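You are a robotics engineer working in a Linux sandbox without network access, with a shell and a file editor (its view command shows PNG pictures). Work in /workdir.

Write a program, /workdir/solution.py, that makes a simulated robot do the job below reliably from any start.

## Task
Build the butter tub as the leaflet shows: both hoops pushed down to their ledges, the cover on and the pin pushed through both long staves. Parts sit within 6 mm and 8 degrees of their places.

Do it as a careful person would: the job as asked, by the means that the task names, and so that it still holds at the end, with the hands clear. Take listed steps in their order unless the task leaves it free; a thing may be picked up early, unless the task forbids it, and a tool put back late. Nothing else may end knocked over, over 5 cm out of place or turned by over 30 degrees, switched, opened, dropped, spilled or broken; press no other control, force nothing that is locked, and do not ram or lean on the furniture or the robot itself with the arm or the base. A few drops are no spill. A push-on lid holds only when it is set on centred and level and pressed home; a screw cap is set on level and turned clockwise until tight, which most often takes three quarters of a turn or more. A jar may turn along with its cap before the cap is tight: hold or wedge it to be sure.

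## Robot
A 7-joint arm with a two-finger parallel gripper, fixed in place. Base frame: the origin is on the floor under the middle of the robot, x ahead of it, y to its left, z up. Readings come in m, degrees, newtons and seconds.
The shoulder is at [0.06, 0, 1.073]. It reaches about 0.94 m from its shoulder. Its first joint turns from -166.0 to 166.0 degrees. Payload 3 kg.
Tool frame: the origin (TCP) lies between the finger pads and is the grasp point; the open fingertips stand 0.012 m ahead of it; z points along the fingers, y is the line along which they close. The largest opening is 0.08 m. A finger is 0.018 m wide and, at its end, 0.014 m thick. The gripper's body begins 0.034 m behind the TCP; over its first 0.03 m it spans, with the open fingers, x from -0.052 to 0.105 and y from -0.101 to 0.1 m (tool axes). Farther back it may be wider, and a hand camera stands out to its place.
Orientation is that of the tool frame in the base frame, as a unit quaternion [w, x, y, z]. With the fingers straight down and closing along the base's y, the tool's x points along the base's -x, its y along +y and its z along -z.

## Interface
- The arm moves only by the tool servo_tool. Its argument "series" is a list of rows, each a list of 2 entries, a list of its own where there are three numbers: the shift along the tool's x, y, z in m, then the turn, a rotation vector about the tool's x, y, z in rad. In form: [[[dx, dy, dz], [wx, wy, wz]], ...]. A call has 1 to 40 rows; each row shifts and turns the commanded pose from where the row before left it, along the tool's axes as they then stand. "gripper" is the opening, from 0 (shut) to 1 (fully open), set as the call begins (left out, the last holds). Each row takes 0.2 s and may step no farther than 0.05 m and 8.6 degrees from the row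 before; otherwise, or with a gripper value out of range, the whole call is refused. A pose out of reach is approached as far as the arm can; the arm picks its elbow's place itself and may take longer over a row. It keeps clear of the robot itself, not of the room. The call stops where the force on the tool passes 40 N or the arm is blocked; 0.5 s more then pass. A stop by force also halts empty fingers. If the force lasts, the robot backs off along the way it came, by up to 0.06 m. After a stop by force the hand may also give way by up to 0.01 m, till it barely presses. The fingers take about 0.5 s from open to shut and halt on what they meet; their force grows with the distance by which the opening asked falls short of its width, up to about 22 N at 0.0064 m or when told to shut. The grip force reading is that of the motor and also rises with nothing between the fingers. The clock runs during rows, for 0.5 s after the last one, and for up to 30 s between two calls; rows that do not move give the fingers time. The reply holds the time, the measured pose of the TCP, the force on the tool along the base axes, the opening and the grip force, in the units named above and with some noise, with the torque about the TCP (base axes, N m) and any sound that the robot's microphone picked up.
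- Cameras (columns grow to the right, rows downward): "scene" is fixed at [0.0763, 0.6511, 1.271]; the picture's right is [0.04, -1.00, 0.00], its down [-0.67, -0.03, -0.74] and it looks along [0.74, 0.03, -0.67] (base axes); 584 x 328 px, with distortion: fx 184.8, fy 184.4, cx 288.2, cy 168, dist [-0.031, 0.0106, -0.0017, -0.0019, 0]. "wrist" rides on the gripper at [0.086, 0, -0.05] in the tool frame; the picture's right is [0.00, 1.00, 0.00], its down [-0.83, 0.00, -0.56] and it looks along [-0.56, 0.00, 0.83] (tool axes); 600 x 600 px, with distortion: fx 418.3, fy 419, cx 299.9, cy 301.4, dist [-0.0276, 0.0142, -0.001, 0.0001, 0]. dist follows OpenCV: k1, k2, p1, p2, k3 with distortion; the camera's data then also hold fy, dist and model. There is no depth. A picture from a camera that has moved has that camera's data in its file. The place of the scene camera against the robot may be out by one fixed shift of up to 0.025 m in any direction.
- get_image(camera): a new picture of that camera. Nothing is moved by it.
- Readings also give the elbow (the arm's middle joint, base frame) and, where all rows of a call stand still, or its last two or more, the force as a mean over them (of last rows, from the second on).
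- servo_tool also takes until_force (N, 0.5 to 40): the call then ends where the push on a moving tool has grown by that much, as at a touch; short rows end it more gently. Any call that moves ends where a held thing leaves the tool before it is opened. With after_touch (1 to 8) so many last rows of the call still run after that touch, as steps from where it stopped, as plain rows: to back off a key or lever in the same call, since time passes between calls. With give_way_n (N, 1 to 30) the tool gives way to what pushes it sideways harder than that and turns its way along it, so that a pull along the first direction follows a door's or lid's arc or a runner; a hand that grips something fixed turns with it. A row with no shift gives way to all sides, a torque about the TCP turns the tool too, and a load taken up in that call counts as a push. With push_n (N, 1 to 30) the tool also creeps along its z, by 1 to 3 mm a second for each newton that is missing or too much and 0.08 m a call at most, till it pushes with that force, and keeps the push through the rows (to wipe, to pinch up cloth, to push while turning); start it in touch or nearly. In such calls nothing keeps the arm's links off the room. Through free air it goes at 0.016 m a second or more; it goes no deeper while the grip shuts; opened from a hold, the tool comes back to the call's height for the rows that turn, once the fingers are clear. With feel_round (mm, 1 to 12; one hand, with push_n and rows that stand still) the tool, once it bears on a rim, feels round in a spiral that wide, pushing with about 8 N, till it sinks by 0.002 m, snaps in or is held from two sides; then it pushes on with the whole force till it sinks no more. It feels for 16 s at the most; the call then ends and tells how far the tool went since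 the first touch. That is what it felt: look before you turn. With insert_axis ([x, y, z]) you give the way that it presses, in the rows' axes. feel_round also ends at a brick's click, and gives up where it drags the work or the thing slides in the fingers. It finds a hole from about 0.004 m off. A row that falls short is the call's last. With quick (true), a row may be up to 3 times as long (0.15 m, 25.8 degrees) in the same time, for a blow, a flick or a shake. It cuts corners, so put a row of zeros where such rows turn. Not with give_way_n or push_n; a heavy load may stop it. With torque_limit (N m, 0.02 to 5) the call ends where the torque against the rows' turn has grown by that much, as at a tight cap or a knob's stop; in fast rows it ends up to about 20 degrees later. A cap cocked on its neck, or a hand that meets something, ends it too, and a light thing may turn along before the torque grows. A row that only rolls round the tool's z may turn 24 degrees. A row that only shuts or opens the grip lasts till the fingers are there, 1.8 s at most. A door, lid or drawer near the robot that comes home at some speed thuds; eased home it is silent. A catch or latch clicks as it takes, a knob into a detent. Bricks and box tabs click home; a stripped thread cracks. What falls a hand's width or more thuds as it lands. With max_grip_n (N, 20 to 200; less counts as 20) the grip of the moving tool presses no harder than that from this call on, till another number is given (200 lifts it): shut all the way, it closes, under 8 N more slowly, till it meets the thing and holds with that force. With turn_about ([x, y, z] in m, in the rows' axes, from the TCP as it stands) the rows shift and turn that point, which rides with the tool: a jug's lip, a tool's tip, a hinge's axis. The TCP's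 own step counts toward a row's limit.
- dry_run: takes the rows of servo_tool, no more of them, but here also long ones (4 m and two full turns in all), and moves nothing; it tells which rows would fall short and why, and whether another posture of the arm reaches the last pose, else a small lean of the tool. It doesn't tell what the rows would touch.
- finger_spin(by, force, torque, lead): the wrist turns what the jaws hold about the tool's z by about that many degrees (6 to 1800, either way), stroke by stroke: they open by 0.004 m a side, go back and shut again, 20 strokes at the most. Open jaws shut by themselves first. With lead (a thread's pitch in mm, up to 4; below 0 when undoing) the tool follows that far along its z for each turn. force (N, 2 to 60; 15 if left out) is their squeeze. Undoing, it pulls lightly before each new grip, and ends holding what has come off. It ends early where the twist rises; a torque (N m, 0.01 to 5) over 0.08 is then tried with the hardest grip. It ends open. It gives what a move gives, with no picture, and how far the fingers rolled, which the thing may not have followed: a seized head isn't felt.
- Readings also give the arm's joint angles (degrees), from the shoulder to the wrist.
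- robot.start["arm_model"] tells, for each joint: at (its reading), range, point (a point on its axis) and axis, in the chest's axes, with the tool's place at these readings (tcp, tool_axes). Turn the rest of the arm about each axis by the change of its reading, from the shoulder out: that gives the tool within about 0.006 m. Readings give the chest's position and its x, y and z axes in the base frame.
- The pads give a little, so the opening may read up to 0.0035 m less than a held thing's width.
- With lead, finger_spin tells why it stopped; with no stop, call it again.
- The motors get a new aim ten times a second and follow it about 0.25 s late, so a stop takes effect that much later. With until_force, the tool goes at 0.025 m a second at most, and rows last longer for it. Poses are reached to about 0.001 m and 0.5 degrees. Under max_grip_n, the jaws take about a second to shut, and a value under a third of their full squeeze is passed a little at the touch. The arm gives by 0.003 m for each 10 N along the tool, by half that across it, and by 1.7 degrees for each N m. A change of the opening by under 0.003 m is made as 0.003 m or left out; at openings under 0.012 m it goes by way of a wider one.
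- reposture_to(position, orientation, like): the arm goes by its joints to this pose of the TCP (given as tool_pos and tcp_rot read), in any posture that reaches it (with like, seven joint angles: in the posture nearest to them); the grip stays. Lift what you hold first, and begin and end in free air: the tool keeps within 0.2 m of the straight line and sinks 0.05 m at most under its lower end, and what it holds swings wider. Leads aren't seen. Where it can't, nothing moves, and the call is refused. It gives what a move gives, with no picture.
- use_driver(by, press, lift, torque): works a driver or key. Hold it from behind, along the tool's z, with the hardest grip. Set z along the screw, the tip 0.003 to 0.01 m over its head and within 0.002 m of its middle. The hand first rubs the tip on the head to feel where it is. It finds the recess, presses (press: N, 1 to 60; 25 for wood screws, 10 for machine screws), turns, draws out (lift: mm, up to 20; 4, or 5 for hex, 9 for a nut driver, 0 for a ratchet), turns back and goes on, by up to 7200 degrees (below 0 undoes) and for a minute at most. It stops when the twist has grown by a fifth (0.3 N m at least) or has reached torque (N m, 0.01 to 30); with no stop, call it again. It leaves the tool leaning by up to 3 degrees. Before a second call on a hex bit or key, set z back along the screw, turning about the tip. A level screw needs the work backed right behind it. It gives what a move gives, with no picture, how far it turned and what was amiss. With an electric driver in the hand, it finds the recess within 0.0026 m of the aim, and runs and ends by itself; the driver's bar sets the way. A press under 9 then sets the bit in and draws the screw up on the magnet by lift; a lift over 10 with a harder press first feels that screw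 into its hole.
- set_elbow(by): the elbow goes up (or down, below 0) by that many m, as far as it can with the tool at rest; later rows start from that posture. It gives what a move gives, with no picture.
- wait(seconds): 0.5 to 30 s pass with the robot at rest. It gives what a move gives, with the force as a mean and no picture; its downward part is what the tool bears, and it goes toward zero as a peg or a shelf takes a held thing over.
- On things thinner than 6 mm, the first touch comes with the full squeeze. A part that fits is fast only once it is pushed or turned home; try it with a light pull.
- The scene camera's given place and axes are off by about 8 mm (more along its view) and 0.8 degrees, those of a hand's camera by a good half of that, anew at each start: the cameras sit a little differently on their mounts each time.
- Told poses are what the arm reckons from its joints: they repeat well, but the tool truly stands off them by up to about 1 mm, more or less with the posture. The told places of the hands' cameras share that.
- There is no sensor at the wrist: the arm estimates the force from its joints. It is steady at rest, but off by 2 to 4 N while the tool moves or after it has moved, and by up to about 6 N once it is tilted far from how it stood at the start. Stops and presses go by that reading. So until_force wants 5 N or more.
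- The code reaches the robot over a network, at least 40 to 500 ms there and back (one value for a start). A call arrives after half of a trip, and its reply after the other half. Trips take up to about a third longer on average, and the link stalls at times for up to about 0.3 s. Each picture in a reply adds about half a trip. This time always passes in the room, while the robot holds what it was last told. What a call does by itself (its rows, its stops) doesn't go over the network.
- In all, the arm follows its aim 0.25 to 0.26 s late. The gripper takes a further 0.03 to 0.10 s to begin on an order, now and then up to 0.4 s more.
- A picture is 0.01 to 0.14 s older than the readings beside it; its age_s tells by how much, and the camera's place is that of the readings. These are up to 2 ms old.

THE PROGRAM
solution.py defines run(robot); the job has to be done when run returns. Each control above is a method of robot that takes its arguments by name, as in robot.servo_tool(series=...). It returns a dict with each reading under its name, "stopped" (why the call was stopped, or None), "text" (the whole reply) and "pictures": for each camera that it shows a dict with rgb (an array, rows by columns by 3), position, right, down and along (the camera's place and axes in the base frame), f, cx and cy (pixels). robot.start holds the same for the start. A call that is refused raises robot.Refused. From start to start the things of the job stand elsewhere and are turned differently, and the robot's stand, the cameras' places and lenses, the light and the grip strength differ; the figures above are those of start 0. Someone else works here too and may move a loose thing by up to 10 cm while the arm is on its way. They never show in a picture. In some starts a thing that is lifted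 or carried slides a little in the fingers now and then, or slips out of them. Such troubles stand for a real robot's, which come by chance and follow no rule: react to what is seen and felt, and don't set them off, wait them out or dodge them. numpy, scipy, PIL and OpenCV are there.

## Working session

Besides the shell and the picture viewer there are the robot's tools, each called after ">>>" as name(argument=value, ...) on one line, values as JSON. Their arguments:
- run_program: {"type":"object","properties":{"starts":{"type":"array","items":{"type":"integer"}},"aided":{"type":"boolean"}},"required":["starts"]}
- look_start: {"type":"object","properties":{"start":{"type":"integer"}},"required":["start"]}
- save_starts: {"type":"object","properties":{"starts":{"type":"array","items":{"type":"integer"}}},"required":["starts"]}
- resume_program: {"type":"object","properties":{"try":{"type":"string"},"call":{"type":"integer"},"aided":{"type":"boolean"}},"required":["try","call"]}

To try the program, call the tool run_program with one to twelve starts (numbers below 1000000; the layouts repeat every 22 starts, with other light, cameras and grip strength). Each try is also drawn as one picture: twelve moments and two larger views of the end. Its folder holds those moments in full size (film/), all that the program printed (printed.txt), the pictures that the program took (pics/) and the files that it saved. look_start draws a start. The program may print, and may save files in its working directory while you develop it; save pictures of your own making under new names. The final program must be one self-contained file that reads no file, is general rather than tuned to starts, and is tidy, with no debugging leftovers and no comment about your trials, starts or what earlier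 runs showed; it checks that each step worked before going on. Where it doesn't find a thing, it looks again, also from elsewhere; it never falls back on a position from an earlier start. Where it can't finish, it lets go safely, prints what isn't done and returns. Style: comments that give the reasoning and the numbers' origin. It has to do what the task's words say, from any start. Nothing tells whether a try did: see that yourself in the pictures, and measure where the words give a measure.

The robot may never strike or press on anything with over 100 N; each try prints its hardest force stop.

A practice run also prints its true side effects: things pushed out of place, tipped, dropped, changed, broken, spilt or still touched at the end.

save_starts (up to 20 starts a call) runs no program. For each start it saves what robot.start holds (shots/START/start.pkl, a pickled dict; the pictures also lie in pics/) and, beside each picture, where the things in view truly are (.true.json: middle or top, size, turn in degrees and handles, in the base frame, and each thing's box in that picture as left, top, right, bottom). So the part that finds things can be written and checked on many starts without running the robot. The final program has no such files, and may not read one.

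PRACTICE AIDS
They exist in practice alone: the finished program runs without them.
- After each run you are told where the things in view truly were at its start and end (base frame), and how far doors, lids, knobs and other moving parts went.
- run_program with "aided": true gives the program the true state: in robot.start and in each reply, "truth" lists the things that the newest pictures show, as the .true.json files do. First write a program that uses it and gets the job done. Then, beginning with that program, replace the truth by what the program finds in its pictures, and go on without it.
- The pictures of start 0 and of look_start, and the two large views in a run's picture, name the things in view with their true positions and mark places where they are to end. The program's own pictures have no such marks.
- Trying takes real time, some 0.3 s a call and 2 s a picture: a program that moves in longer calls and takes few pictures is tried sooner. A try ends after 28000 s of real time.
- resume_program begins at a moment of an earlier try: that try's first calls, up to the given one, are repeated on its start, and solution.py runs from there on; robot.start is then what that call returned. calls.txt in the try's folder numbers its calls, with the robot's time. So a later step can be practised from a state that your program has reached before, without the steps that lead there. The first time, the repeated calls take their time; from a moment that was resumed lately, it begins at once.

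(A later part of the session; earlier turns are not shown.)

```bash
cd /workdir && cat > lsT.py <<'E'
import json,numpy as np,sys,pickle
for s in map(int,sys.argv[1:]):
    T=json.load(open(f'shots/{s}/pics/000_scene.true.json'))['things']
    b=[t for t in T if t['name']=='tub bottom']
    d=pickle.load(open(f'shots/{s}/start.pkl','rb'))
    print('START',s,'bottom',(b[0]['centre'],b[0]['yaw']) if b else None,'chest z',d['chest position'][2],'tool',d['tool_pos'], 'scene',d['pictures']['scene']['position'],d['pictures']['scene']['f'],d['pictures']['wrist']['f'])
    print('  ',end='')
    for t in T:
        if t['name'] in('stave board','tub bottom'):continue
        c=t['centre']
        print(' %s(r%.2f,%.3f,t%d)'%(t['name'][:3],np.hypot(c[0]-0.06,c[1]),c[2],t['tilt']),end='')
    print()
E
python3 lsT.py $(seq 0 23) 44
```

```text
START 0 bottom ([0.594, 0.255, 0.744], -45.0) chest z 1.0731 tool [0.4209, 0.0017, 1.0307] scene [0.0763 0.6511 1.271 ] 184.8 418.3
   lon(r0.68,0.734,t94) sho(r0.48,0.731,t94) sho(r0.61,0.754,t72) sho(r0.47,0.753,t73) sho(r0.44,0.746,t90) lon(r0.69,0.727,t90) sho(r0.47,0.736,t93) sho(r0.62,0.792,t0) sho(r0.45,0.753,t74) sho(r0.54,0.792,t0) lig(r0.69,0.738,t0) dar(r0.71,0.738,t0) tub(r0.84,0.746,t0) loc(r0.69,0.733,t6)
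START 1 bottom ([0.346, 0.431, 0.744], -45.0) chest z 1.0731 tool [0.4277, 0.3537, 1.057] scene [0.0593 0.498  1.4206] 190.2 418.3
   lon(r0.75,0.725,t93) sho(r0.51,0.736,t94) sho(r0.66,0.753,t80) sho(r0.68,0.736,t94) sho(r0.55,0.775,t48) lon(r0.75,0.735,t92) sho(r0.60,0.784,t35) sho(r0.56,0.794,t14) sho(r0.69,0.732,t95) sho(r0.65,0.792,t0) lig(r0.55,0.738,t0) dar(r0.44,0.738,t0) tub(r0.59,0.746,t0) loc(r0.34,0.737,t2)
START 2 bottom None chest z 1.0732 tool [0.0142, 0.5066, 0.9828] scene [0.3908 0.6423 1.4434] 243.6 418.3
   lon(r0.68,0.820,t0) sho(r0.66,0.736,t94) sho(r0.61,0.732,t94) sho(r0.49,0.756,t70) sho(r0.69,0.792,t0) lon(r0.64,0.734,t94) sho(r0.75,0.736,t97) sho(r0.57,0.792,t0) sho(r0.74,0.792,t0) sho(r0.54,0.754,t86) lig(r0.57,0.738,t0) dar(r0.56,0.738,t0) tub(r0.73,0.746,t12) loc(r0.40,0.747,t0)
START 3 bottom ([0.594, 0.325, 0.744], -45.0) chest z 1.0729 tool [0.3852, 0.1195, 1.0701] scene [0.4027 0.4888 1.2833] 184.8 418.3
   lon(r0.56,0.728,t94) sho(r0.55,0.736,t94) sho(r0.70,0.736,t94) sho(r0.70,0.792,t0) sho(r0.54,0.755,t74) lon(r0.53,0.756,t91) sho(r0.52,0.754,t73) sho(r0.60,0.792,t0) sho(r0.74,0.736,t96) sho(r0.68,0.730,t94) lig(r0.71,0.738,t0) dar(r0.68,0.738,t0) tub(r0.88,0.746,t0) loc(r0.47,0.747,t0)
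START 4 bottom ([0.523, 0.325, 0.744], -45.0) chest z 1.0732 tool [0.3885, 0.1324, 1.0524] scene [0.0679 0.6465 1.2865] 184.8 418.3
   lon(r0.63,0.751,t84) sho(r0.63,0.731,t90) sho(r0.71,0.735,t97) sho(r0.50,0.736,t94) sho(r0.55,0.729,t94) lon(r0.69,0.727,t90) sho(r0.74,0.733,t90) sho(r0.67,0.750,t78) sho(r0.55,0.758,t68) sho(r0.53,0.792,t0) lig(r0.68,0.738,t0) dar(r0.62,0.738,t0) tub(r0.80,0.746,t0) loc(r0.41,0.747,t0)
START 5 bottom None chest z 1.073 tool [0.2105, 0.3483, 1.0325] scene [0.0677 0.6529 1.2641] 184.8 418.3
   lon(r0.83,0.725,t93) sho(r0.54,0.736,t94) sho(r0.76,0.736,t94) sho(r0.56,0.736,t94) sho(r0.69,0.736,t97) lon(r0.66,0.759,t90) sho(r0.62,0.792,t0) sho(r0.56,0.752,t85) sho(r0.75,0.759,t90) sho(r0.81,0.736,t94) lig(r0.78,0.738,t0) dar(r0.58,0.738,t0) tub(r0.77,0.745,t11) loc(r0.50,0.747,t0)
START 6 bottom ([0.594, 0.325, 0.744], -45.0) chest z 1.0729 tool [0.3865, 0.2929, 0.9945] scene [ 0.2139 -0.4744  1.431 ] 261.0 418.3
   lon(r0.58,0.740,t93) sho(r0.47,0.792,t0) sho(r0.55,0.750,t76) sho(r0.51,0.736,t94) sho(r0.66,0.727,t90) lon(r0.71,0.735,t93) sho(r0.53,0.750,t76) sho(r0.63,0.759,t90) sho(r0.69,0.736,t94) sho(r0.56,0.727,t90) lig(r0.75,0.738,t0) dar(r0.64,0.738,t0) tub(r0.82,0.746,t0) loc(r0.53,0.738,t30)
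START 7 bottom None chest z 1.073 tool [0.4104, 0.1272, 1.0414] scene [0.4016 0.6429 1.2821] 184.8 418.3
   lon(r0.81,0.733,t96) sho(r0.66,0.758,t70) sho(r0.71,0.736,t94) sho(r0.66,0.736,t94) sho(r0.59,0.792,t0) lon(r0.75,0.766,t72) sho(r0.84,0.727,t90) sho(r0.78,0.736,t94) sho(r0.64,0.792,t0) sho(r0.67,0.751,t85) lig(r0.70,0.738,t0) dar(r0.66,0.738,t0) tub(r0.80,0.746,t0) loc(r0.53,0.738,t2)
START 8 bottom ([0.417, 0.361, 0.744], -45.0) chest z 1.073 tool [0.3696, 0.4199, 1.0134] scene [ 0.4067 -0.4708  1.4137] 249.1 418.3
   lon(r0.60,0.725,t93) sho(r0.47,0.792,t0) sho(r0.39,0.736,t94) sho(r0.71,0.782,t0) sho(r0.60,0.738,t90) lon(r0.58,0.759,t90) sho(r0.49,0.736,t94) sho(r0.39,0.736,t94) sho(r0.49,0.765,t91) sho(r0.60,0.736,t94) lig(r0.56,0.738,t0) dar(r0.46,0.738,t0) tub(r0.70,0.746,t0) loc(r0.40,0.737,t2)
START 9 bottom ([0.488, 0.29, 0.744], -45.0) chest z 1.0729 tool [0.2296, 0.4174, 1.0313] scene [0.3928 0.6381 1.4442] 275.3 418.3
   lon(r0.40,0.767,t69) sho(r0.45,0.792,t0) sho(r0.60,0.753,t79) sho(r0.56,0.736,t94) sho(r0.41,0.792,t0) lon(r0.63,0.820,t0) sho(r0.39,0.759,t90) sho(r0.53,0.792,t0) sho(r0.65,0.736,t94) sho(r0.49,0.792,t0) lig(r0.63,0.738,t0) dar(r0.50,0.738,t0) tub(r0.76,0.745,t11) loc(r0.36,0.747,t0)
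START 10 bottom ([0.523, 0.396, 0.744], -45.0) chest z 1.073 tool [0.3564, 0.1619, 1.049] scene [0.0729 0.6485 1.2898] 184.8 418.3
   lon(r0.75,0.744,t95) sho(r0.68,0.726,t94) sho(r0.57,0.736,t94) sho(r0.57,0.759,t90) sho(r0.53,0.761,t66) lon(r0.78,0.734,t93) sho(r0.47,0.759,t90) sho(r0.60,0.780,t41) sho(r0.56,0.793,t31) sho(r0.73,0.736,t94) lig(r0.67,0.738,t0) dar(r0.66,0.738,t0) tub(r0.73,0.746,t0) loc(r0.50,0.738,t2)
START 11 bottom ([0.488, 0.361, 0.744], -45.0) chest z 1.0729 tool [0.2774, 0.416, 1.0741] scene [0.3968 0.6484 1.2816] 184.8 418.3
   lon(r0.65,0.761,t79) sho(r0.60,0.759,t90) sho(r0.45,0.792,t0) sho(r0.51,0.736,t94) sho(r0.66,0.736,t94) lon(r0.73,0.727,t90) sho(r0.79,0.735,t98) sho(r0.72,0.733,t91) sho(r0.64,0.756,t60) sho(r0.59,0.737,t90) lig(r0.51,0.738,t0) dar(r0.61,0.737,t7) tub(r0.74,0.746,t0) loc(r0.40,0.747,t0)
START 12 bottom ([0.559, 0.29, 0.744], -45.0) chest z 1.073 tool [0.4871, 0.258, 1.0364] scene [0.3888 0.6338 1.2874] 211.8 418.3
   lon(r0.60,0.733,t90) sho(r0.49,0.736,t94) sho(r0.65,0.727,t90) sho(r0.58,0.736,t94) sho(r0.65,0.736,t94) lon(r0.61,0.748,t90) sho(r0.44,0.792,t0) sho(r0.66,0.736,t94) sho(r0.53,0.757,t71) sho(r0.64,0.755,t74) lig(r0.67,0.738,t0) dar(r0.70,0.738,t0) tub(r0.80,0.746,t0) loc(r0.51,0.738,t2)
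START 13 bottom ([0.29, -0.488, 0.744], -135.0) chest z 1.0731 tool [0.3883, -0.2042, 1.0394] scene [0.3886 0.4726 1.4574] 267.0 418.3
   lon(r0.41,0.759,t90) sho(r0.42,0.792,t0) sho(r0.60,0.740,t87) sho(r0.49,0.765,t64) sho(r0.55,0.755,t71) lon(r0.63,0.737,t90) sho(r0.45,0.736,t94) sho(r0.46,0.782,t0) sho(r0.52,0.734,t103) sho(r0.62,0.737,t90) lig(r0.66,0.738,t0) dar(r0.56,0.738,t0) tub(r0.83,0.746,t12) loc(r0.39,0.747,t0)
START 14 bottom ([0.452, 0.396, 0.744], -45.0) chest z 1.0731 tool [0.2873, 0.4205, 0.9902] scene [ 0.3835 -0.4784  1.454 ] 225.1 418.3
   lon(r0.56,0.765,t84) sho(r0.79,0.726,t94) sho(r0.45,0.759,t90) sho(r0.62,0.747,t84) sho(r0.70,0.732,t85) lon(r0.46,0.759,t90) sho(r0.51,0.759,t90) sho(r0.60,0.729,t90) sho(r0.76,0.736,t94) sho(r0.68,0.736,t94) lig(r0.61,0.738,t0) dar(r0.47,0.738,t0) tub(r0.72,0.746,t0) loc(r0.40,0.747,t0)
START 15 bottom None chest z 1.0731 tool [0.1616, 0.3456, 1.0551] scene [0.3965 0.4957 1.4198] 223.4 418.3
   lon(r0.79,0.731,t88) sho(r0.53,0.736,t94) sho(r0.64,0.735,t98) sho(r0.71,0.736,t94) sho(r0.70,0.736,t94) lon(r0.55,0.735,t93) sho(r0.76,0.741,t84) sho(r0.57,0.756,t70) sho(r0.59,0.755,t60) sho(r0.59,0.756,t91) lig(r0.67,0.738,t0) dar(r0.59,0.738,t0) tub(r0.80,0.744,t10) loc(r0.45,0.747,t0)
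START 16 bottom ([0.453, 0.396, 0.744], -45.0) chest z 1.073 tool [0.3633, 0.1399, 1.0766] scene [0.4015 0.4929 1.398 ] 184.8 418.3
   lon(r0.76,0.735,t93) sho(r0.57,0.751,t75) sho(r0.56,0.757,t70) sho(r0.45,0.736,t94) sho(r0.53,0.792,t0) lon(r0.62,0.733,t95) sho(r0.80,0.741,t95) sho(r0.59,0.735,t103) sho(r0.67,0.734,t90) sho(r0.73,0.736,t97) lig(r0.61,0.738,t0) dar(r0.51,0.738,t0) tub(r0.72,0.746,t0) loc(r0.40,0.747,t0)
START 17 bottom ([0.488, 0.361, 0.744], -45.0) chest z 1.073 tool [0.3856, 0.4053, 1.0196] scene [0.0647 0.5015 1.2846] 206.1 418.3
   lon(r0.55,0.774,t86) sho(r0.45,0.759,t90) sho(r0.70,0.730,t99) sho(r0.52,0.755,t71) sho(r0.77,0.727,t90) lon(r0.76,0.735,t95) sho(r0.51,0.736,t94) sho(r0.59,0.728,t89) sho(r0.54,0.759,t90) sho(r0.68,0.737,t90) lig(r0.67,0.738,t0) dar(r0.51,0.738,t0) tub(r0.73,0.746,t11) loc(r0.43,0.738,t2)
START 18 bottom None chest z 1.073 tool [0.0844, 0.4037, 0.9774] scene [0.2178 0.6388 1.4212] 248.1 418.3
   lon(r0.76,0.736,t95) sho(r0.75,0.747,t86) sho(r0.83,0.737,t90) sho(r0.79,0.736,t94) sho(r0.69,0.731,t93) lon(r0.85,0.733,t93) sho(r0.80,0.727,t90) sho(r0.74,0.759,t90) sho(r0.68,0.737,t90) sho(r0.61,0.736,t94) lig(r0.70,0.738,t0) dar(r0.66,0.738,t0) tub(r0.80,0.746,t0) loc(r0.54,0.738,t2)
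START 19 bottom ([0.417, 0.432, 0.744], -46.0) chest z 1.0731 tool [0.4672, 0.2627, 0.9944] scene [0.3906 0.6319 1.4037] 199.1 418.3
   lon(r0.78,0.734,t90) sho(r0.47,0.792,t0) sho(r0.61,0.746,t87) sho(r0.43,0.736,t94) sho(r0.50,0.758,t95) lon(r0.63,0.735,t93) sho(r0.46,0.736,t94) sho(r0.73,0.736,t94) sho(r0.65,0.759,t90) sho(r0.57,0.792,t0) lig(r0.53,0.738,t0) dar(r0.56,0.738,t0) tub(r0.70,0.746,t0) loc(r0.40,0.747,t0)
START 20 bottom ([0.453, 0.396, 0.744], -45.0) chest z 1.0731 tool [0.2484, 0.4248, 1.009] scene [0.4    0.644  1.2818] 184.8 418.3
   lon(r0.76,0.729,t96) sho(r0.45,0.792,t0) sho(r0.50,0.792,t0) sho(r0.59,0.792,t0) sho(r0.65,0.735,t97) lon(r0.56,0.727,t90) sho(r0.76,0.734,t96) sho(r0.71,0.736,t94) sho(r0.54,0.737,t90) sho(r0.45,0.792,t0) lig(r0.61,0.738,t0) dar(r0.61,0.738,t0) tub(r0.75,0.745,t11) loc(r0.40,0.747,t0)
START 21 bottom ([0.488, 0.361, 0.744], -45.0) chest z 1.073 tool [0.1831, 0.4279, 0.9881] scene [0.3901 0.6381 1.4005] 242.9 418.3
   lon(r0.66,0.759,t90) sho(r0.45,0.736,t94) sho(r0.72,0.742,t103) sho(r0.65,0.736,t94) sho(r0.57,0.782,t0) lon(r0.69,0.734,t86) sho(r0.48,0.736,t94) sho(r0.55,0.792,t0) sho(r0.55,0.756,t71) sho(r0.70,0.736,t94) lig(r0.53,0.738,t0) dar(r0.62,0.738,t8) tub(r0.75,0.746,t0) loc(r0.40,0.747,t0)
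START 22 bottom ([0.594, 0.255, 0.744], -45.0) chest z 1.0729 tool [0.4158, 0.1884, 1.0235] scene [0.0601 0.4894 1.2625] 184.8 418.3
   lon(r0.68,0.734,t94) sho(r0.48,0.731,t94) sho(r0.61,0.754,t72) sho(r0.47,0.753,t73) sho(r0.44,0.746,t90) lon(r0.69,0.727,t90) sho(r0.47,0.736,t93) sho(r0.62,0.792,t0) sho(r0.45,0.753,t74) sho(r0.54,0.792,t0) lig(r0.69,0.738,t0) dar(r0.71,0.738,t0) tub(r0.84,0.746,t0) loc(r0.69,0.733,t6)
START 23 bottom ([0.346, 0.431, 0.744], -45.0) chest z 1.073 tool [0.4612, 0.2769, 1.0066] scene [0.2179 0.6379 1.2615] 184.8 418.3
   lon(r0.75,0.725,t93) sho(r0.51,0.736,t94) sho(r0.66,0.753,t80) sho(r0.68,0.736,t94) sho(r0.55,0.775,t48) lon(r0.75,0.735,t92) sho(r0.60,0.784,t35) sho(r0.56,0.794,t14) sho(r0.69,0.732,t95) sho(r0.65,0.792,t0) lig(r0.55,0.738,t0) dar(r0.44,0.738,t0) tub(r0.59,0.746,t0) loc(r0.34,0.737,t2)
START 44 bottom None chest z 1.073 tool [0.1861, 0.3709, 1.0219] scene [0.2208 0.4886 1.4212] 208.0 418.3
   lon(r0.68,0.734,t94) sho(r0.48,0.731,t94) sho(r0.61,0.754,t72) sho(r0.47,0.753,t73) sho(r0.44,0.746,t90) lon(r0.69,0.727,t90) sho(r0.47,0.736,t93) sho(r0.62,0.792,t0) sho(r0.45,0.753,t74) sho(r0.54,0.792,t0) lig(r0.69,0.738,t0) dar(r0.71,0.738,t0) tub(r0.84,0.746,t0) loc(r0.69,0.733,t6)
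```

```bash
mkdir -p /workdir/dev && cd /workdir && cat > dev/explib.py <<'E'
import numpy as np, time, pickle, os
from scipy.spatial.transform import Rotation as Rot
def q2R(q): return Rot.from_quat([q[1],q[2],q[3],q[0]]).as_matrix()
def R2q(R):
    x,y,z,w=Rot.from_matrix(R).as_quat(); return [w,x,y,z]
def unit(v): v=np.asarray(v,float); return v/np.linalg.norm(v)
CAM_P=np.array([0.086,0,-0.05]); a=np.radians(34.1)
CAM_R=np.array([[0,1,0],[-np.cos(a),0,-np.sin(a)],[-np.sin(a),0,np.cos(a)]]).T
class Arm:
    def __init__(s,robot):
        s.r=robot; s.last=robot.start; s.log=[]
    @property
    def p(s): return np.array(s.last['tool_pos'])
    @property
    def R(s): return q2R(s.last['tcp_rot'])
    def go(s,p,R=None,step=0.04,**kw):
        R=s.R if R is None else R
        p0,R0=s.p,s.R; p=np.asarray(p,float)
        rv=Rot.from_matrix(R0.T@R).as_rotvec()
        n=int(max(1,np.ceil(np.linalg.norm(p-p0)/step),np.ceil(np.linalg.norm(rv)/0.14)))
        rows=[]
        for i in range(n):
            Ri=R0@Rot.from_rotvec(rv*i/n).as_matrix()
            rows.append([list(map(float,Ri.T@(p-p0)/n)),list(map(float,rv/n))])
        for i in range(0,n,40):
            s.last=s.r.servo_tool(series=rows[i:i+40],**kw)
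        print('go err',np.round((s.p-p)*1000,1),round(np.degrees(Rot.from_matrix(s.R.T@R).magnitude()),2),s.last['stopped'],s.last['joint angles'],list(s.last.get('pictures',{})))
        return s.last
    def look(s,eye,at,down):
        z=unit(np.array(at)-eye); x=unit(np.cross(down,z)); y=np.cross(z,x)
        R=np.column_stack([x,y,z])@CAM_R.T
        s.go(np.array(eye)-R@CAM_P,R)
        return s.shot()
    def shot(s):
        r=s.r.get_image(camera='wrist'); s.log.append(r); return r
    def save(s): pickle.dump(s.log,open('log.pkl','wb'))
E
cat dev/explib.py > solution.py; cat >> solution.py <<'E'
def run(robot):
    A=Arm(robot)
    print(os.getcwd(), os.cpu_count())
    T=robot.start['truth']
    print(T)
    c=np.array([0.346,0.431,0.73]); u=unit([1,-1,0]); v=unit([1,1,0]); z=np.array([0,0,1.])
    P=lambda a,b,h:c+a*u+b*v+h*z
    t=time.time()
    r=A.look(P(0.12,-0.08,0.32),P(0.12,0.3,0.12),v)
    print(r['text'], time.time()-t)
    A.look(P(0.05,-0.0,0.30),P(0.05,0.3,0.12),v)
    A.look(P(0.2,-0.0,0.30),P(0.2,0.3,0.12),v)
    A.look(P(0.0,-0.05,0.3),P(0.0,0.0,0.0),v)
    A.look(P(0.0,-0.03,0.2),P(0.0,0.0,0.0),v)
    A.look(P(0.0,-0.15,0.16),P(0.0,0.0,0.0),v)
    A.look(P(0.2,-0.05,0.25),P(0.2,0.0,0.0),v)
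    A.look(P(0.3,-0.05,0.25),P(0.33,0.0,0.0),v)
    A.look(P(0.05,-0.2,0.22),P(0.05,-0.16,0.0),v)
    A.look(P(-0.25,-0.1,0.38),P(-0.3,0,0.0),v)
    A.look(P(-0.35,-0.1,0.38),P(-0.3,0,0.0),v)
    A.look(P(-0.25,-0.25,0.25),P(-0.3,-0.05,0.0),v)
    A.save()
    print(time.time()-t)
E
```

```text
(no output)
```

>>> run_program(starts=[1], aided=true)

```text
start 1: the program ran to its end; ended at 31 s after 24 calls; force stops 0; side effects: none; picture: runs/004_start1/film.png
truly, at the start (base frame, m): long stave middle [0.029, 0.752, 0.725], turned -12.0 degrees; short stave middle [0.191, 0.496, 0.736], turned -82.0 degrees; short stave middle [-0.018, 0.654, 0.753], turned 100.0 degrees; short stave middle [0.234, 0.662, 0.736], turned -149.0 degrees; short stave middle [0.089, 0.553, 0.775], turned -16.0 degrees; long stave middle [0.183, 0.736, 0.735], turned -95.0 degrees; short stave middle [0.056, 0.596, 0.784], turned 10.0 degrees; short stave middle [0.012, 0.56, 0.794], turned -45.0 degrees; short stave middle [-0.099, 0.669, 0.732], turned 135.0 degrees; short stave middle [0.271, 0.613, 0.792], turned -123.0 degrees; light hoop middle [0.516, 0.314, 0.738], turned -51.0 degrees; dark hoop middle [0.484, 0.103, 0.738], turned -45.0 degrees; tub cover middle [0.612, 0.202, 0.746], turned -45.0 degrees; locking pin middle [0.276, 0.266, 0.737], turned 83.0 degrees; tub bottom middle [0.346, 0.431, 0.744], turned -45.0 degrees; stave board middle [0.311, 0.396, 0.736], turned -45.0 degrees
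truly, at the end (base frame, m): long stave middle [0.029, 0.752, 0.725], turned -12.0 degrees; short stave middle [0.191, 0.496, 0.736], turned -82.0 degrees; short stave middle [-0.018, 0.654, 0.753], turned 100.0 degrees; short stave middle [0.234, 0.662, 0.736], turned -149.0 degrees; short stave middle [0.089, 0.553, 0.775], turned -16.0 degrees; long stave middle [0.183, 0.736, 0.735], turned -95.0 degrees; short stave middle [0.056, 0.596, 0.784], turned 10.0 degrees; short stave middle [0.012, 0.56, 0.794], turned -45.0 degrees; short stave middle [-0.099, 0.669, 0.732], turned 135.0 degrees; short stave middle [0.271, 0.613, 0.792], turned -123.0 degrees; light hoop middle [0.516, 0.314, 0.738], turned -51.0 degrees; dark hoop middle [0.484, 0.103, 0.738], turned -45.0 degrees; tub cover middle [0.612, 0.202, 0.746], turned -45.0 degrees; locking pin middle [0.276, 0.266, 0.737], turned 83.0 degrees; stave board middle [0.311, 0.396, 0.736], turned -45.0 degrees; tub bottom middle [0.346, 0.431, 0.744], turned -45.0 degrees
 'size': [0.014, 0.042, 0.18], 'yaw': -95.0, 'tilt': 92, 'foot_top_z': [0.721, 0.749]}, {'name': 'short stave', 'centre': [0.056, 0.596, 0.784], 'size': [0.014, 0.042, 0.125], 'yaw': 10.0, 'tilt': 35, 'foot_top_z': [0.729, 0.839]}, {'name': 'short stave', 'centre': [0.012, 0.56, 0.794], 'size': [0.014, 0.042, 0.125], 'yaw': -45.0, 'tilt': 14, 'foot_top_z': [0.729, 0.86]}, {'name': 'short stave', 'centre': [-0.099, 0.669, 0.732], 'size': [0.014, 0.042, 0.125], 'yaw': 135.0, 'tilt': 95, 'foot_top_z': [0.72, 0.745]}, {'name': 'short stave', 'centre': [0.271, 0.613, 0.792], 'size': [0.014, 0.042, 0.125], 'yaw': -123.0, 'tilt': 0, 'foot_top_z': [0.73, 0.855]}, {'name': 'light hoop', 'centre': [0.516, 0.314, 0.738], 'size': [0.142, 0.142, 0.017],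 'yaw': -51.0, 'tilt': 0, 'foot_top_z': [0.73, 0.747]}, {'name': 'dark hoop', 'centre': [0.484, 0.103, 0.738], 'size': [0.136, 0.136, 0.017], 'yaw': -45.0, 'tilt': 0, 'foot_top_z': [0.73, 0.747]}, {'name': 'tub cover', 'centre': [0.612, 0.202, 0.746], 'size': [0.107, 0.126, 0.032], 'yaw': -45.0, 'tilt': 0, 'foot_top_z': [0.73, 0.762]}, {'name': 'locking pin', 'centre': [0.276, 0.266, 0.737], 'size': [0.173, 0.019, 0.019], 'yaw': 83.0, 'tilt': 2, 'foot_top_z': [0.724, 0.75]}, {'name': 'tub bottom', 'centre': [0.346, 0.431, 0.744], 'size': [0.149, 0.148, 0.028], 'yaw': -45.0, 'tilt': 0, 'foot_top_z': [0.73, 0.758]}, {'name': 'stave board', 'centre': [0.311, 0.396, 0.736], 'size': [0.86, 0.33, 0.032], 'yaw': -45.0, 'tilt': 0, 'foot_top_z': [0.72, 0.752]}]
go err [-0.6 -0.4  0.1] 0.36 None [47.4, -11.2, -4.4, 145.9, -0.5, 17.0, -1.7] []
taken 1.8657033443450928
go err [ 0.2  0.2 -0.2] 0.61 None [49.2, 5.0, 0.7, 129.0, -5.0, 21.6, 9.3] []
go err [0.4 1.1 0.6] 0.43 None [37.8, 5.9, -1.8, 127.7, 11.2, 22.1, -18.9] []
go err [ 0.3  0.  -0.7] 0.61 None [51.9, 18.0, 3.3, 110.7, 3.0, 75.1, 8.9] []
go err [-0.4 -0.6 -1.1] 0.43 None [51.2, 31.1, 3.7, 107.0, 2.7, 67.6, 8.1] []
go err [0.1 0.4 0. ] 0.48 None [56.9, 8.4, 0.1, 150.5, -9.6, 12.0, 21.5] []
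go err [0.5 0.2 1.1] 0.33 None [41.8, 21.8, -6.6, 112.8, -1.7, 68.4, -9.0] []
go err [ 0.8  0.5 -1. ] 0.28 None [37.3, 25.4, -11.2, 108.4, -8.9, 66.8, -12.5] []
go err [-0.9  0.1 -1.1] 0.42 None [49.2, 4.0, 3.1, 145.6, 2.9, 53.9, 5.0] []
go err [1.1 1.  0.3] 0.62 None [65.8, 18.1, 13.0, 99.2, 13.1, 76.6, 28.0] []
go err [ 1.  -0.4  0.1] 0.48 None [76.2, 33.0, 13.3, 75.3, 1.0, 91.2, 44.6] []
go err [-0.6 -0.2  0.7] 0.24 None [73.3, 0.4, 17.7, 143.9, 11.9, 25.2, 36.2] []
15.67504620552063
```

```bash
cd /workdir; ls -R runs/004_start1 | head -70; head -c 300 runs/004_start1/printed.txt; cat runs/004_start1/calls.txt | head
```

```text
runs/004_start1:
calls.txt
film
film.png
log.pkl
pics
printed.txt
solution.py

runs/004_start1/film:
00_0s.png
01_7s.png
02_7s.png
03_12s.png
04_12s.png
05_17s.png
06_17s.png
07_22s.png
08_22s.png
09_28s.png
10_28s.png
11_31s.png

runs/004_start1/pics:
000_scene.json
000_scene.png
000_wrist.json
000_wrist.png
002_wrist.json
002_wrist.png
004_wrist.json
004_wrist.png
007_wrist.json
007_wrist.png
009_wrist.json
009_wrist.png
011_wrist.json
011_wrist.png
014_wrist.json
014_wrist.png
016_wrist.json
016_wrist.png
019_wrist.json
019_wrist.png
021_wrist.json
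021_wrist.png
024_wrist.json
024_wrist.png
027_wrist.json
027_wrist.png
029_wrist.json
029_wrist.png
/workdir/runs/004_start1 2
[{'name': 'long stave', 'centre': [0.029, 0.752, 0.725], 'size': [0.014, 0.042, 0.18], 'yaw': -12.0, 'tilt': 93, 'foot_top_z': [0.712, 0.738]}, {'name': 'short stave', 'centre': [0.191, 0.496, 0.736], 'size': [0.014, 0.042, 0.125], 'yaw': -82.0, 'tilt': 94, 'foot_top_z': [1 2.1 s servo_tool
2 2.5 s get_image
3 4.2 s servo_tool
4 4.5 s get_image
5 6.6 s servo_tool
6 7.1 s get_image
7 9.5 s servo_tool
8 9.9 s get_image
9 11.6 s servo_tool
10 12.1 s get_image
```

View /workdir/runs/004_start1/film.png

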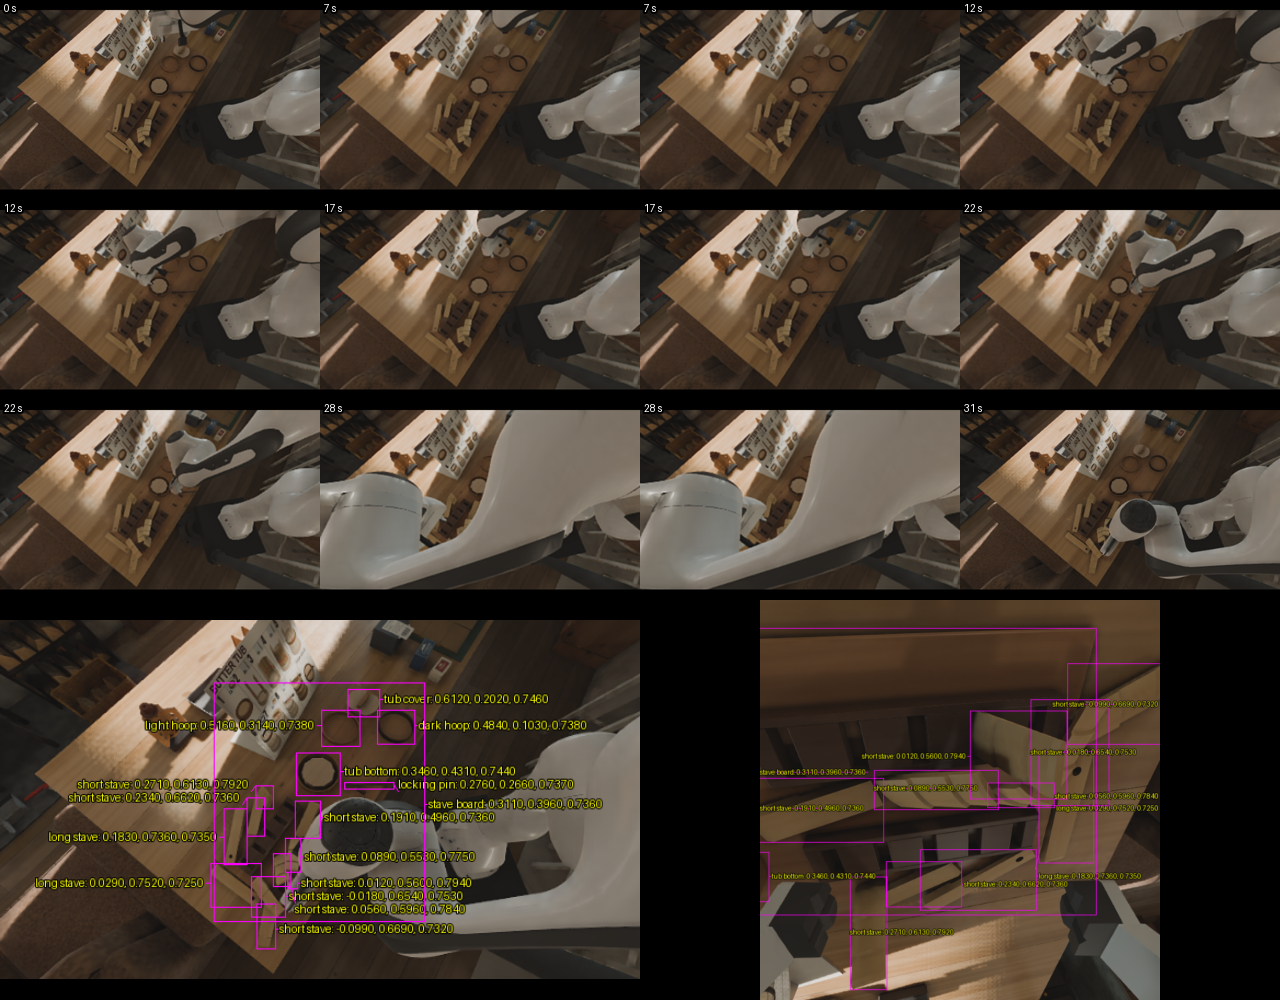

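```bash
cd /workdir && python3 -c "
import cv2,numpy as np
ims=[cv2.resize(cv2.rotate(cv2.imread(f'runs/004_start1/pics/{n}_wrist.png'),cv2.ROTATE_180),None,fx=1.7,fy=1.7,interpolation=cv2.INTER_CUBIC) for n in ['004','007']]
cv2.imwrite('pics/a.png',np.hstack(ims))
ims=[cv2.imread(f'runs/004_start1/pics/{n}_wrist.png') for n in ['011','014','016','019','021','024']]
im=np.vstack([np.hstack(ims[:3]),np.hstack(ims[3:])])
cv2.imwrite('pics/b.png',(255*(im/255.)**0.7).astype('uint8'))
"
```

```text
(no output)
```

View /workdir/pics/a.png

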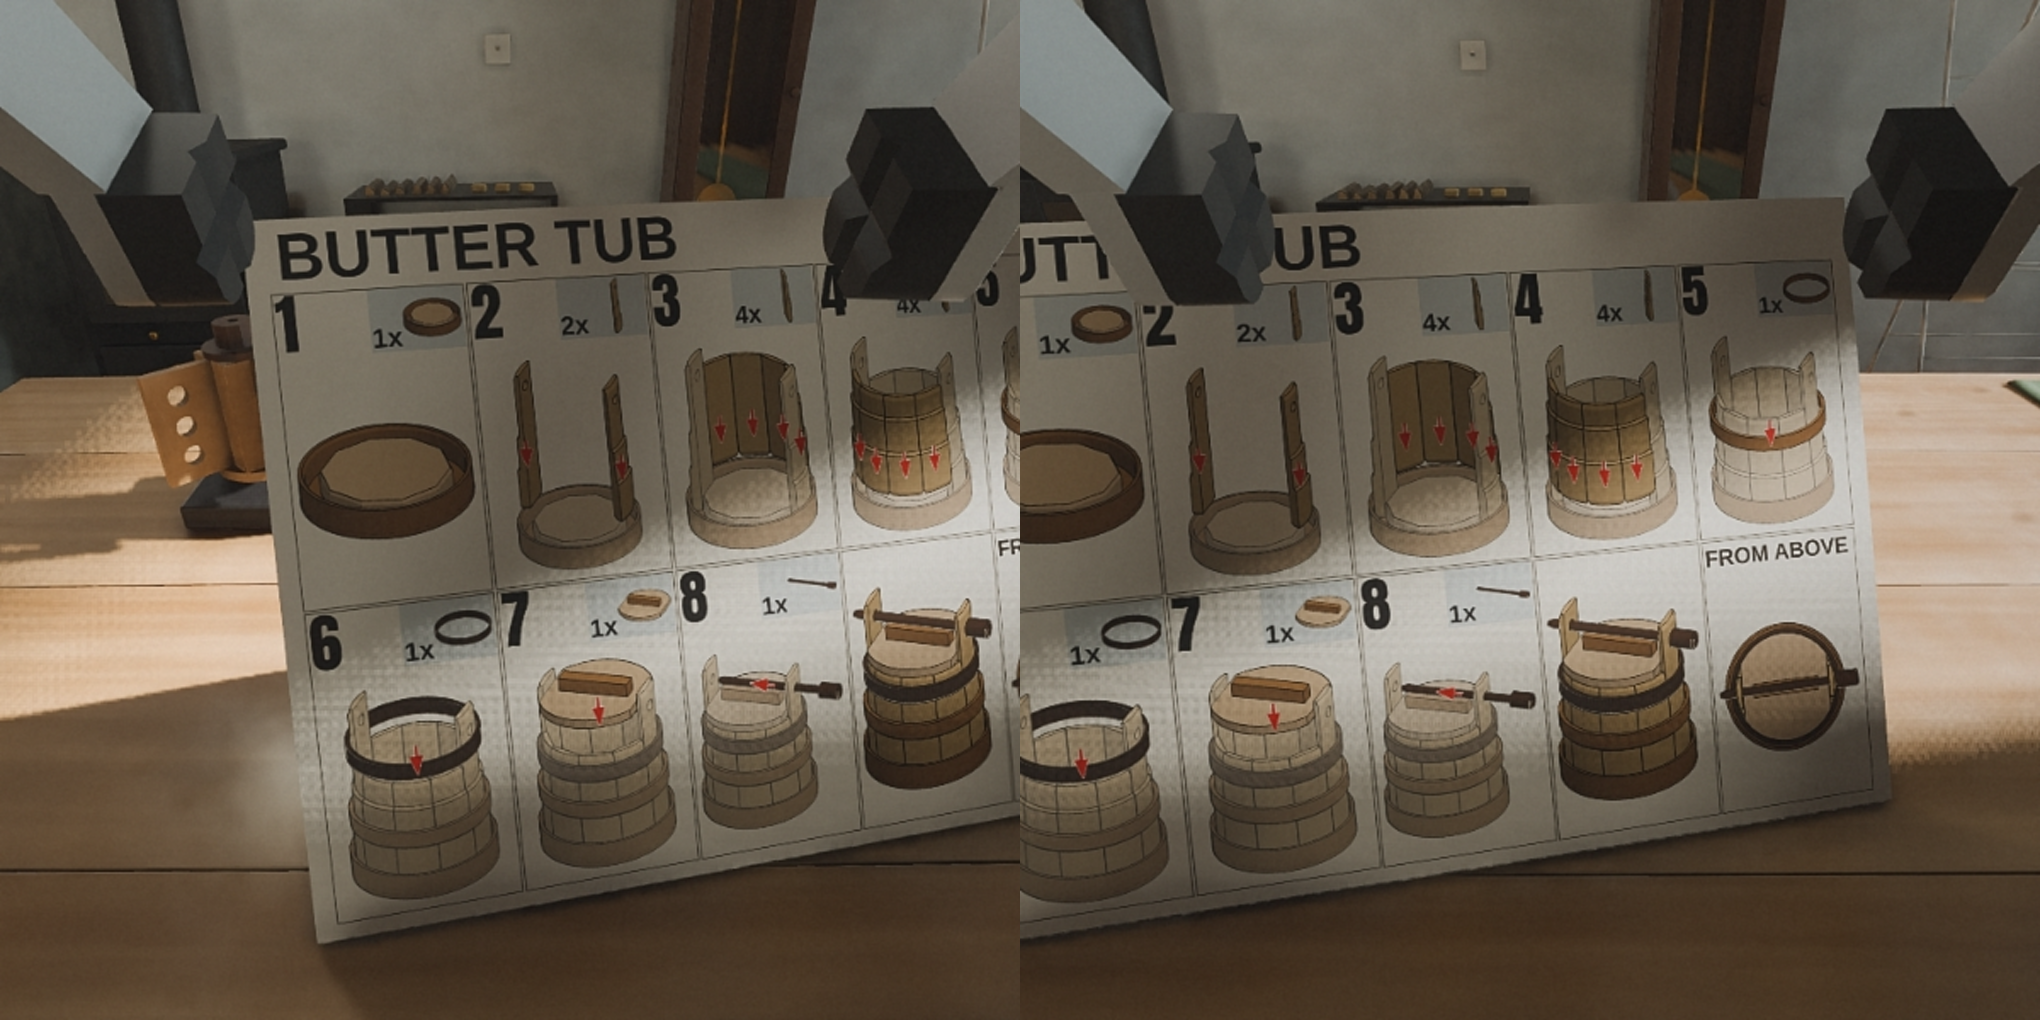

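View /workdir/pics/b.png

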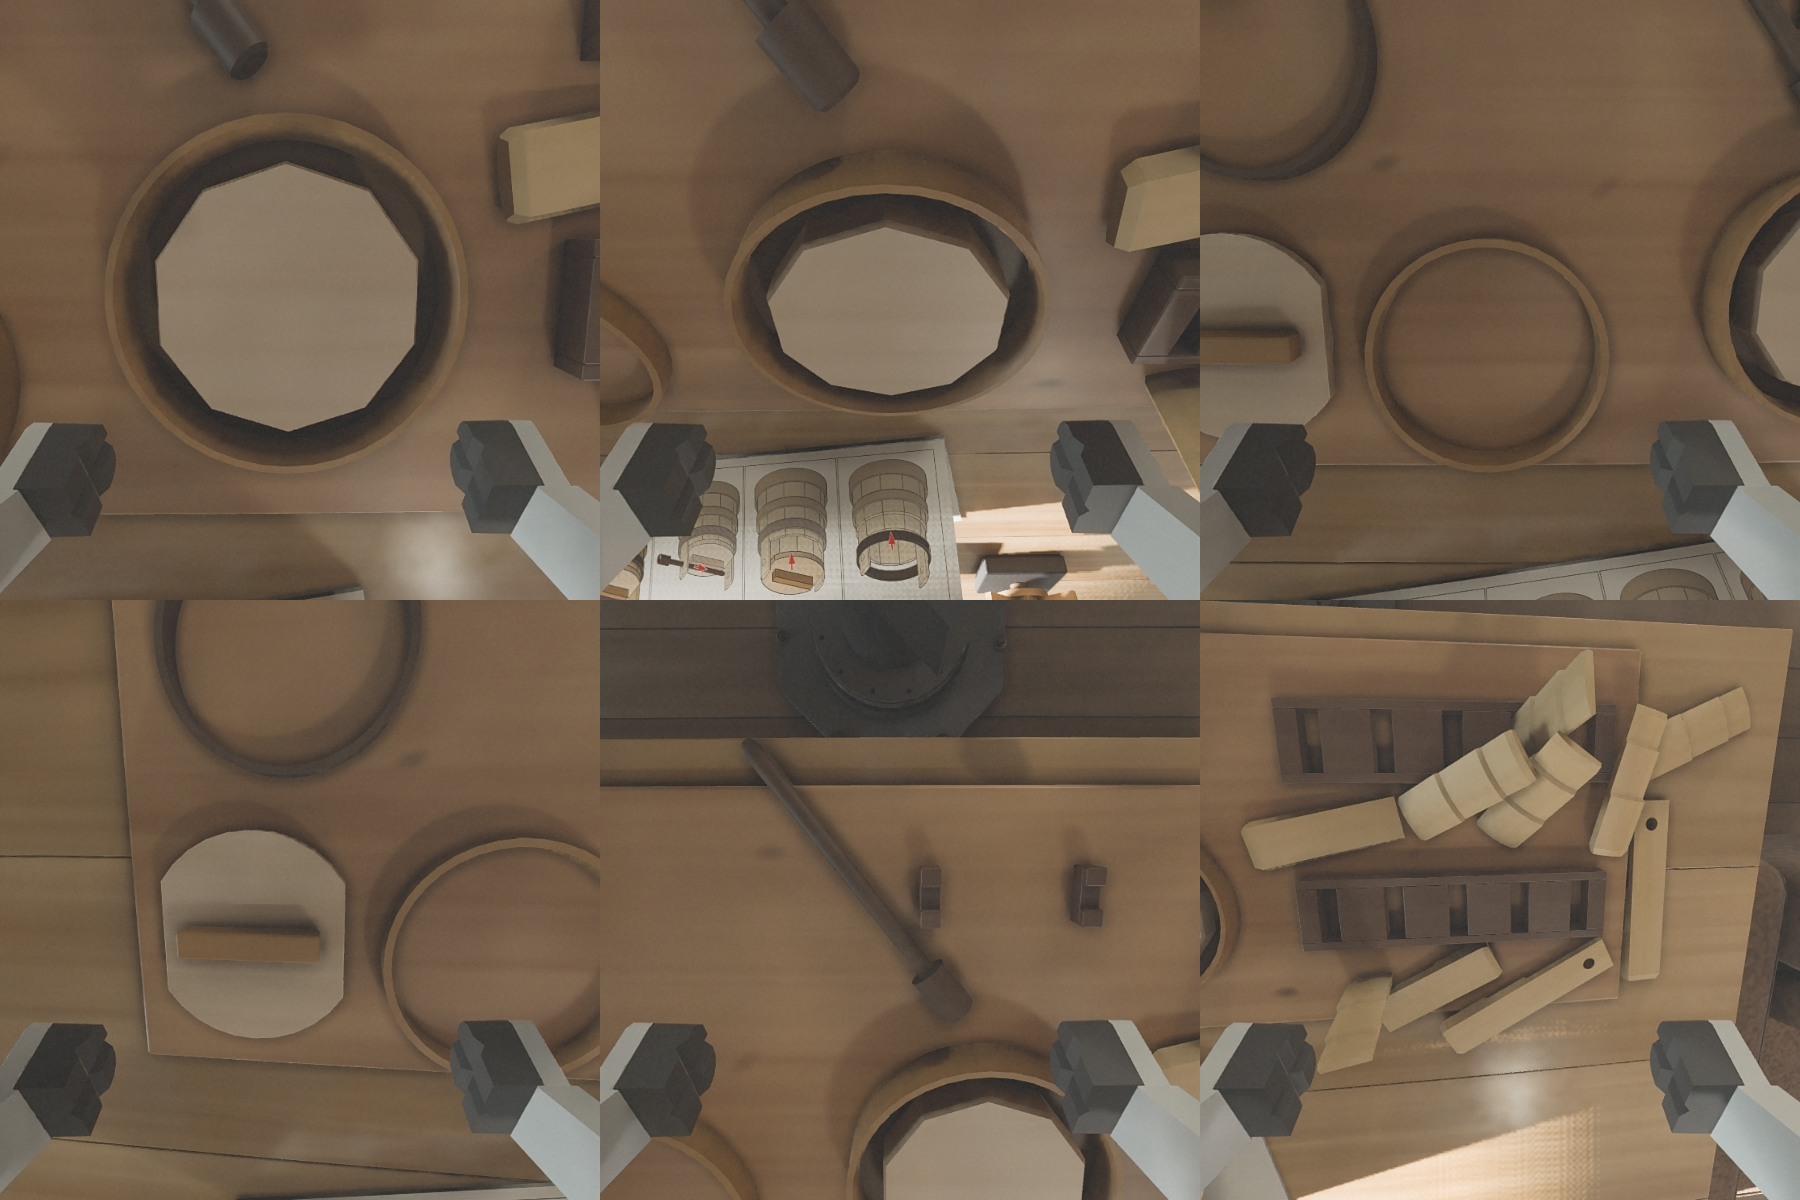

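```bash
cd /workdir && cat > dev/kin.py <<'E'
import numpy as np
from scipy.spatial.transform import Rotation
UP=np.array([0,0,1.])
def unit(v):
    v=np.asarray(v,float); return v/np.linalg.norm(v,axis=-1,keepdims=True)
def rot(axis, angle):
    angle = np.asarray(angle, float)
    i, j = (axis + 1) % 3, (axis + 2) % 3
    R = np.zeros(angle.shape + (3, 3))
    R[..., axis, axis] = 1
    R[..., i, i] = R[..., j, j] = np.cos(angle)
    R[..., j, i] = np.sin(angle)
    R[..., i, j] = -R[..., j, i]
    return R
SHOULDER=np.array([0.06,0,1.073])
UPPER=np.array([0.0825,0,0.316]); FORE=np.array([-0.0825,0,0.384]); WRIST=np.array([-0.088,0,0.207])
LIM=np.radians([[-164.0, 164.0], [-99.0, 99.0], [-164.0, 164.0], [6.0, 174.0], [-164.0, 164.0], [-33.0, 179.0], [-209.0, 119.0]])
def fk(q):
    q=np.asarray(q)
    R3=rot(2,q[...,0])@rot(1,q[...,1])@rot(2,q[...,2])
    E=SHOULDER+R3@UPPER
    R4=R3@rot(1,q[...,3]); W=E+R4@FORE
    R6=R4@rot(2,q[...,4])@rot(1,q[...,5])
    return W+R6@WRIST,R6@rot(2,q[...,6]),E,W
def ik_all(p,R,n=165):
    q7=np.linspace(LIM[6,0],LIM[6,1],n)
    R6=R@rot(2,-q7); d=p-R6@WRIST-SHOULDER
    l1,l2=np.linalg.norm(UPPER),np.linalg.norm(FORE)
    g=np.arctan2(UPPER[0],UPPER[2])-np.arctan2(FORE[0],FORE[2])
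    with np.errstate(invalid='ignore'):
        q4=g+np.arccos(((d*d).sum(-1)-l1*l1-l2*l2)/(2*l1*l2))
        v=rot(1,-q4)@UPPER+FORE
        d6=np.einsum('nji,nj->ni',R6,d)
        a=np.arcsin(-d6[:,1]/v[:,0])
    out=[]
    for q5 in (a,(2*np.pi-a)%(2*np.pi)-np.pi):
        q6=np.arctan2(v[:,0]*np.cos(q5),v[:,2])-np.arctan2(d6[:,0],d6[:,2])
        q6=(q6+np.pi/2)%(2*np.pi)-np.pi/2
        R3=R6@rot(1,-q6)@rot(2,-q5)@rot(1,-q4)
        for s in (1,-1):
            out.append(np.stack([np.arctan2(s*R3[:,1,2],s*R3[:,0,2]),s*np.arccos(np.clip(R3[:,2,2],-1,1)),np.arctan2(s*R3[:,2,1],-s*R3[:,2,0]),q4,q5,q6,q7],-1))
    q=np.concatenate(out)
    return q[np.all((q>LIM[:,0]+0.05)&(q<LIM[:,1]-0.05),1)]
def ik(p,R):
    q=ik_all(np.asarray(p,float),R)
    if not len(q): return None
    m=np.minimum(q-LIM[:,0],LIM[:,1]-q)
    c=q[:,2]**2+0.3*q[:,4]**2+(np.maximum(0,0.4-m)**2).sum(1)*20
    return q[np.argmin(c)]
E
cat >> dev/explib.py <<'E'
    def hop(s,p,R,q=None):
        q=ik(p,R) if q is None else q
        if q is None: print('no ik',np.round(p,3)); return False
        try: s.last=s.r.reposture_to(position=list(map(float,p)),orientation=list(map(float,R2q(R))),like=list(map(float,np.degrees(q))))
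        except s.r.Refused as e: print('refused',e); return False
        print('hop err',np.round((s.p-p)*1000,1),round(np.degrees(Rot.from_matrix(s.R.T@R).magnitude()),2),s.last['stopped'],s.last['joint angles'],np.round(np.degrees(q)),s.last['clock'])
        return True
    def via(s,p,R,h=1.08):
        p=np.array(p,float)
        if ik(p,R) is None: print('no ik',p); return False
        if s.p[2]<h-0.01: s.go([*s.p[:2],h])
        if not s.hop(np.array([*p[:2],max(h,p[2])]),R): return False
        s.go(p,R); return True
    def look2(s,eye,at,down,h=1.08):
        z=unit(np.array(at)-eye); x=unit(np.cross(down,z)); y=np.cross(z,x)
        R=np.column_stack([x,y,z])@CAM_R.T
        if s.via(np.array(eye)-R@CAM_P,R,h): return s.shot()
    def scene(s):
        r=s.r.get_image(camera='scene'); s.log.append(r); return r
E
cat dev/kin.py dev/explib.py > solution.py; cat >> solution.py <<'E'
def run(robot):
    A=Arm(robot)
    c=np.array([0.346,0.431,0.73]); u=unit([1,-1,0]); v=unit([1,1,0]); z=np.array([0,0,1.])
    P=lambda a,b,h:c+a*u+b*v+h*z
    for ang in [0,60,120,-60,-120,180]:
        d=np.cos(np.radians(ang))*v+np.sin(np.radians(ang))*u
        A.look2(c-0.12*d+0.22*z,c+0.02*z,d,1.0)
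    S=np.array([0.271,0.613,0.73])
    # standing stave: yaw -123
    for ang,h,r in [(-123,0.15,0.16),(-33,0.14,0.16),(-78,0.2,0.14),(-168,0.2,0.14),(147,0.17,0.16),(57,0.2,0.14),(-123,0.27,0.02)]:
        d=np.array([np.cos(np.radians(ang)),np.sin(np.radians(ang)),0])
        A.look2(S+r*d+h*z,S+0.07*z,-d)
    sc=robot.start['pictures']['scene']; C=sc['position']
    p=C+0.33*sc['along']+0.0*sc['down']
    print(C,sc['along'],p)
    a=sc['along']; 
    for yaw in [0,90,-90,180]:
        R=rot(2,np.radians(yaw+45))@np.diag([-1.,1,-1])
        if A.via(p,R): A.scene()
    for zz in ([1,1,0],[0,1,0],[1,0,0]):
      for xx in ([0,0,1],np.cross(zz,[0,0,1]),-np.cross(zz,[0,0,1])):
        zt=unit(unit(zz)-0.3*z); yt=unit(np.cross(zt,xx)); R=np.column_stack([np.cross(yt,zt),yt,zt])
        if A.via(p+0.08*zt+0.03*z,R): A.scene()
    A.look2(np.array([0.5,0.2,1.15]),C,np.array([0,0,-1.]))
    A.look2(np.array([0.5,0.2,1.15]),C,np.array([0,0,1.]))
    A.save()
E
python3 - <<'E'
import sys; sys.path.insert(0,'/workdir/dev')
from kin import *
q=np.radians([76.2, 33.0, 13.3, 75.3, 1.0, 91.2, 44.6]);p,R,_,_=fk(q);print(p)
import pickle
L=pickle.load(open('/workdir/runs/004_start1/log.pkl','rb'))
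for r in L: print(np.round((fk(np.radians(r['joint angles']))[0]-r['tool_pos'])*1000,1))
Q=ik_all(p,R);print(len(Q),np.abs(fk(Q)[0]-p).max(),np.degrees(ik(p,R)))
E
```

```text
[0.08070846 0.64589448 1.03510753]Traceback (most recent call last):
  File "<stdin>", line 6, in <module>
KeyError: 'joint angles'
```

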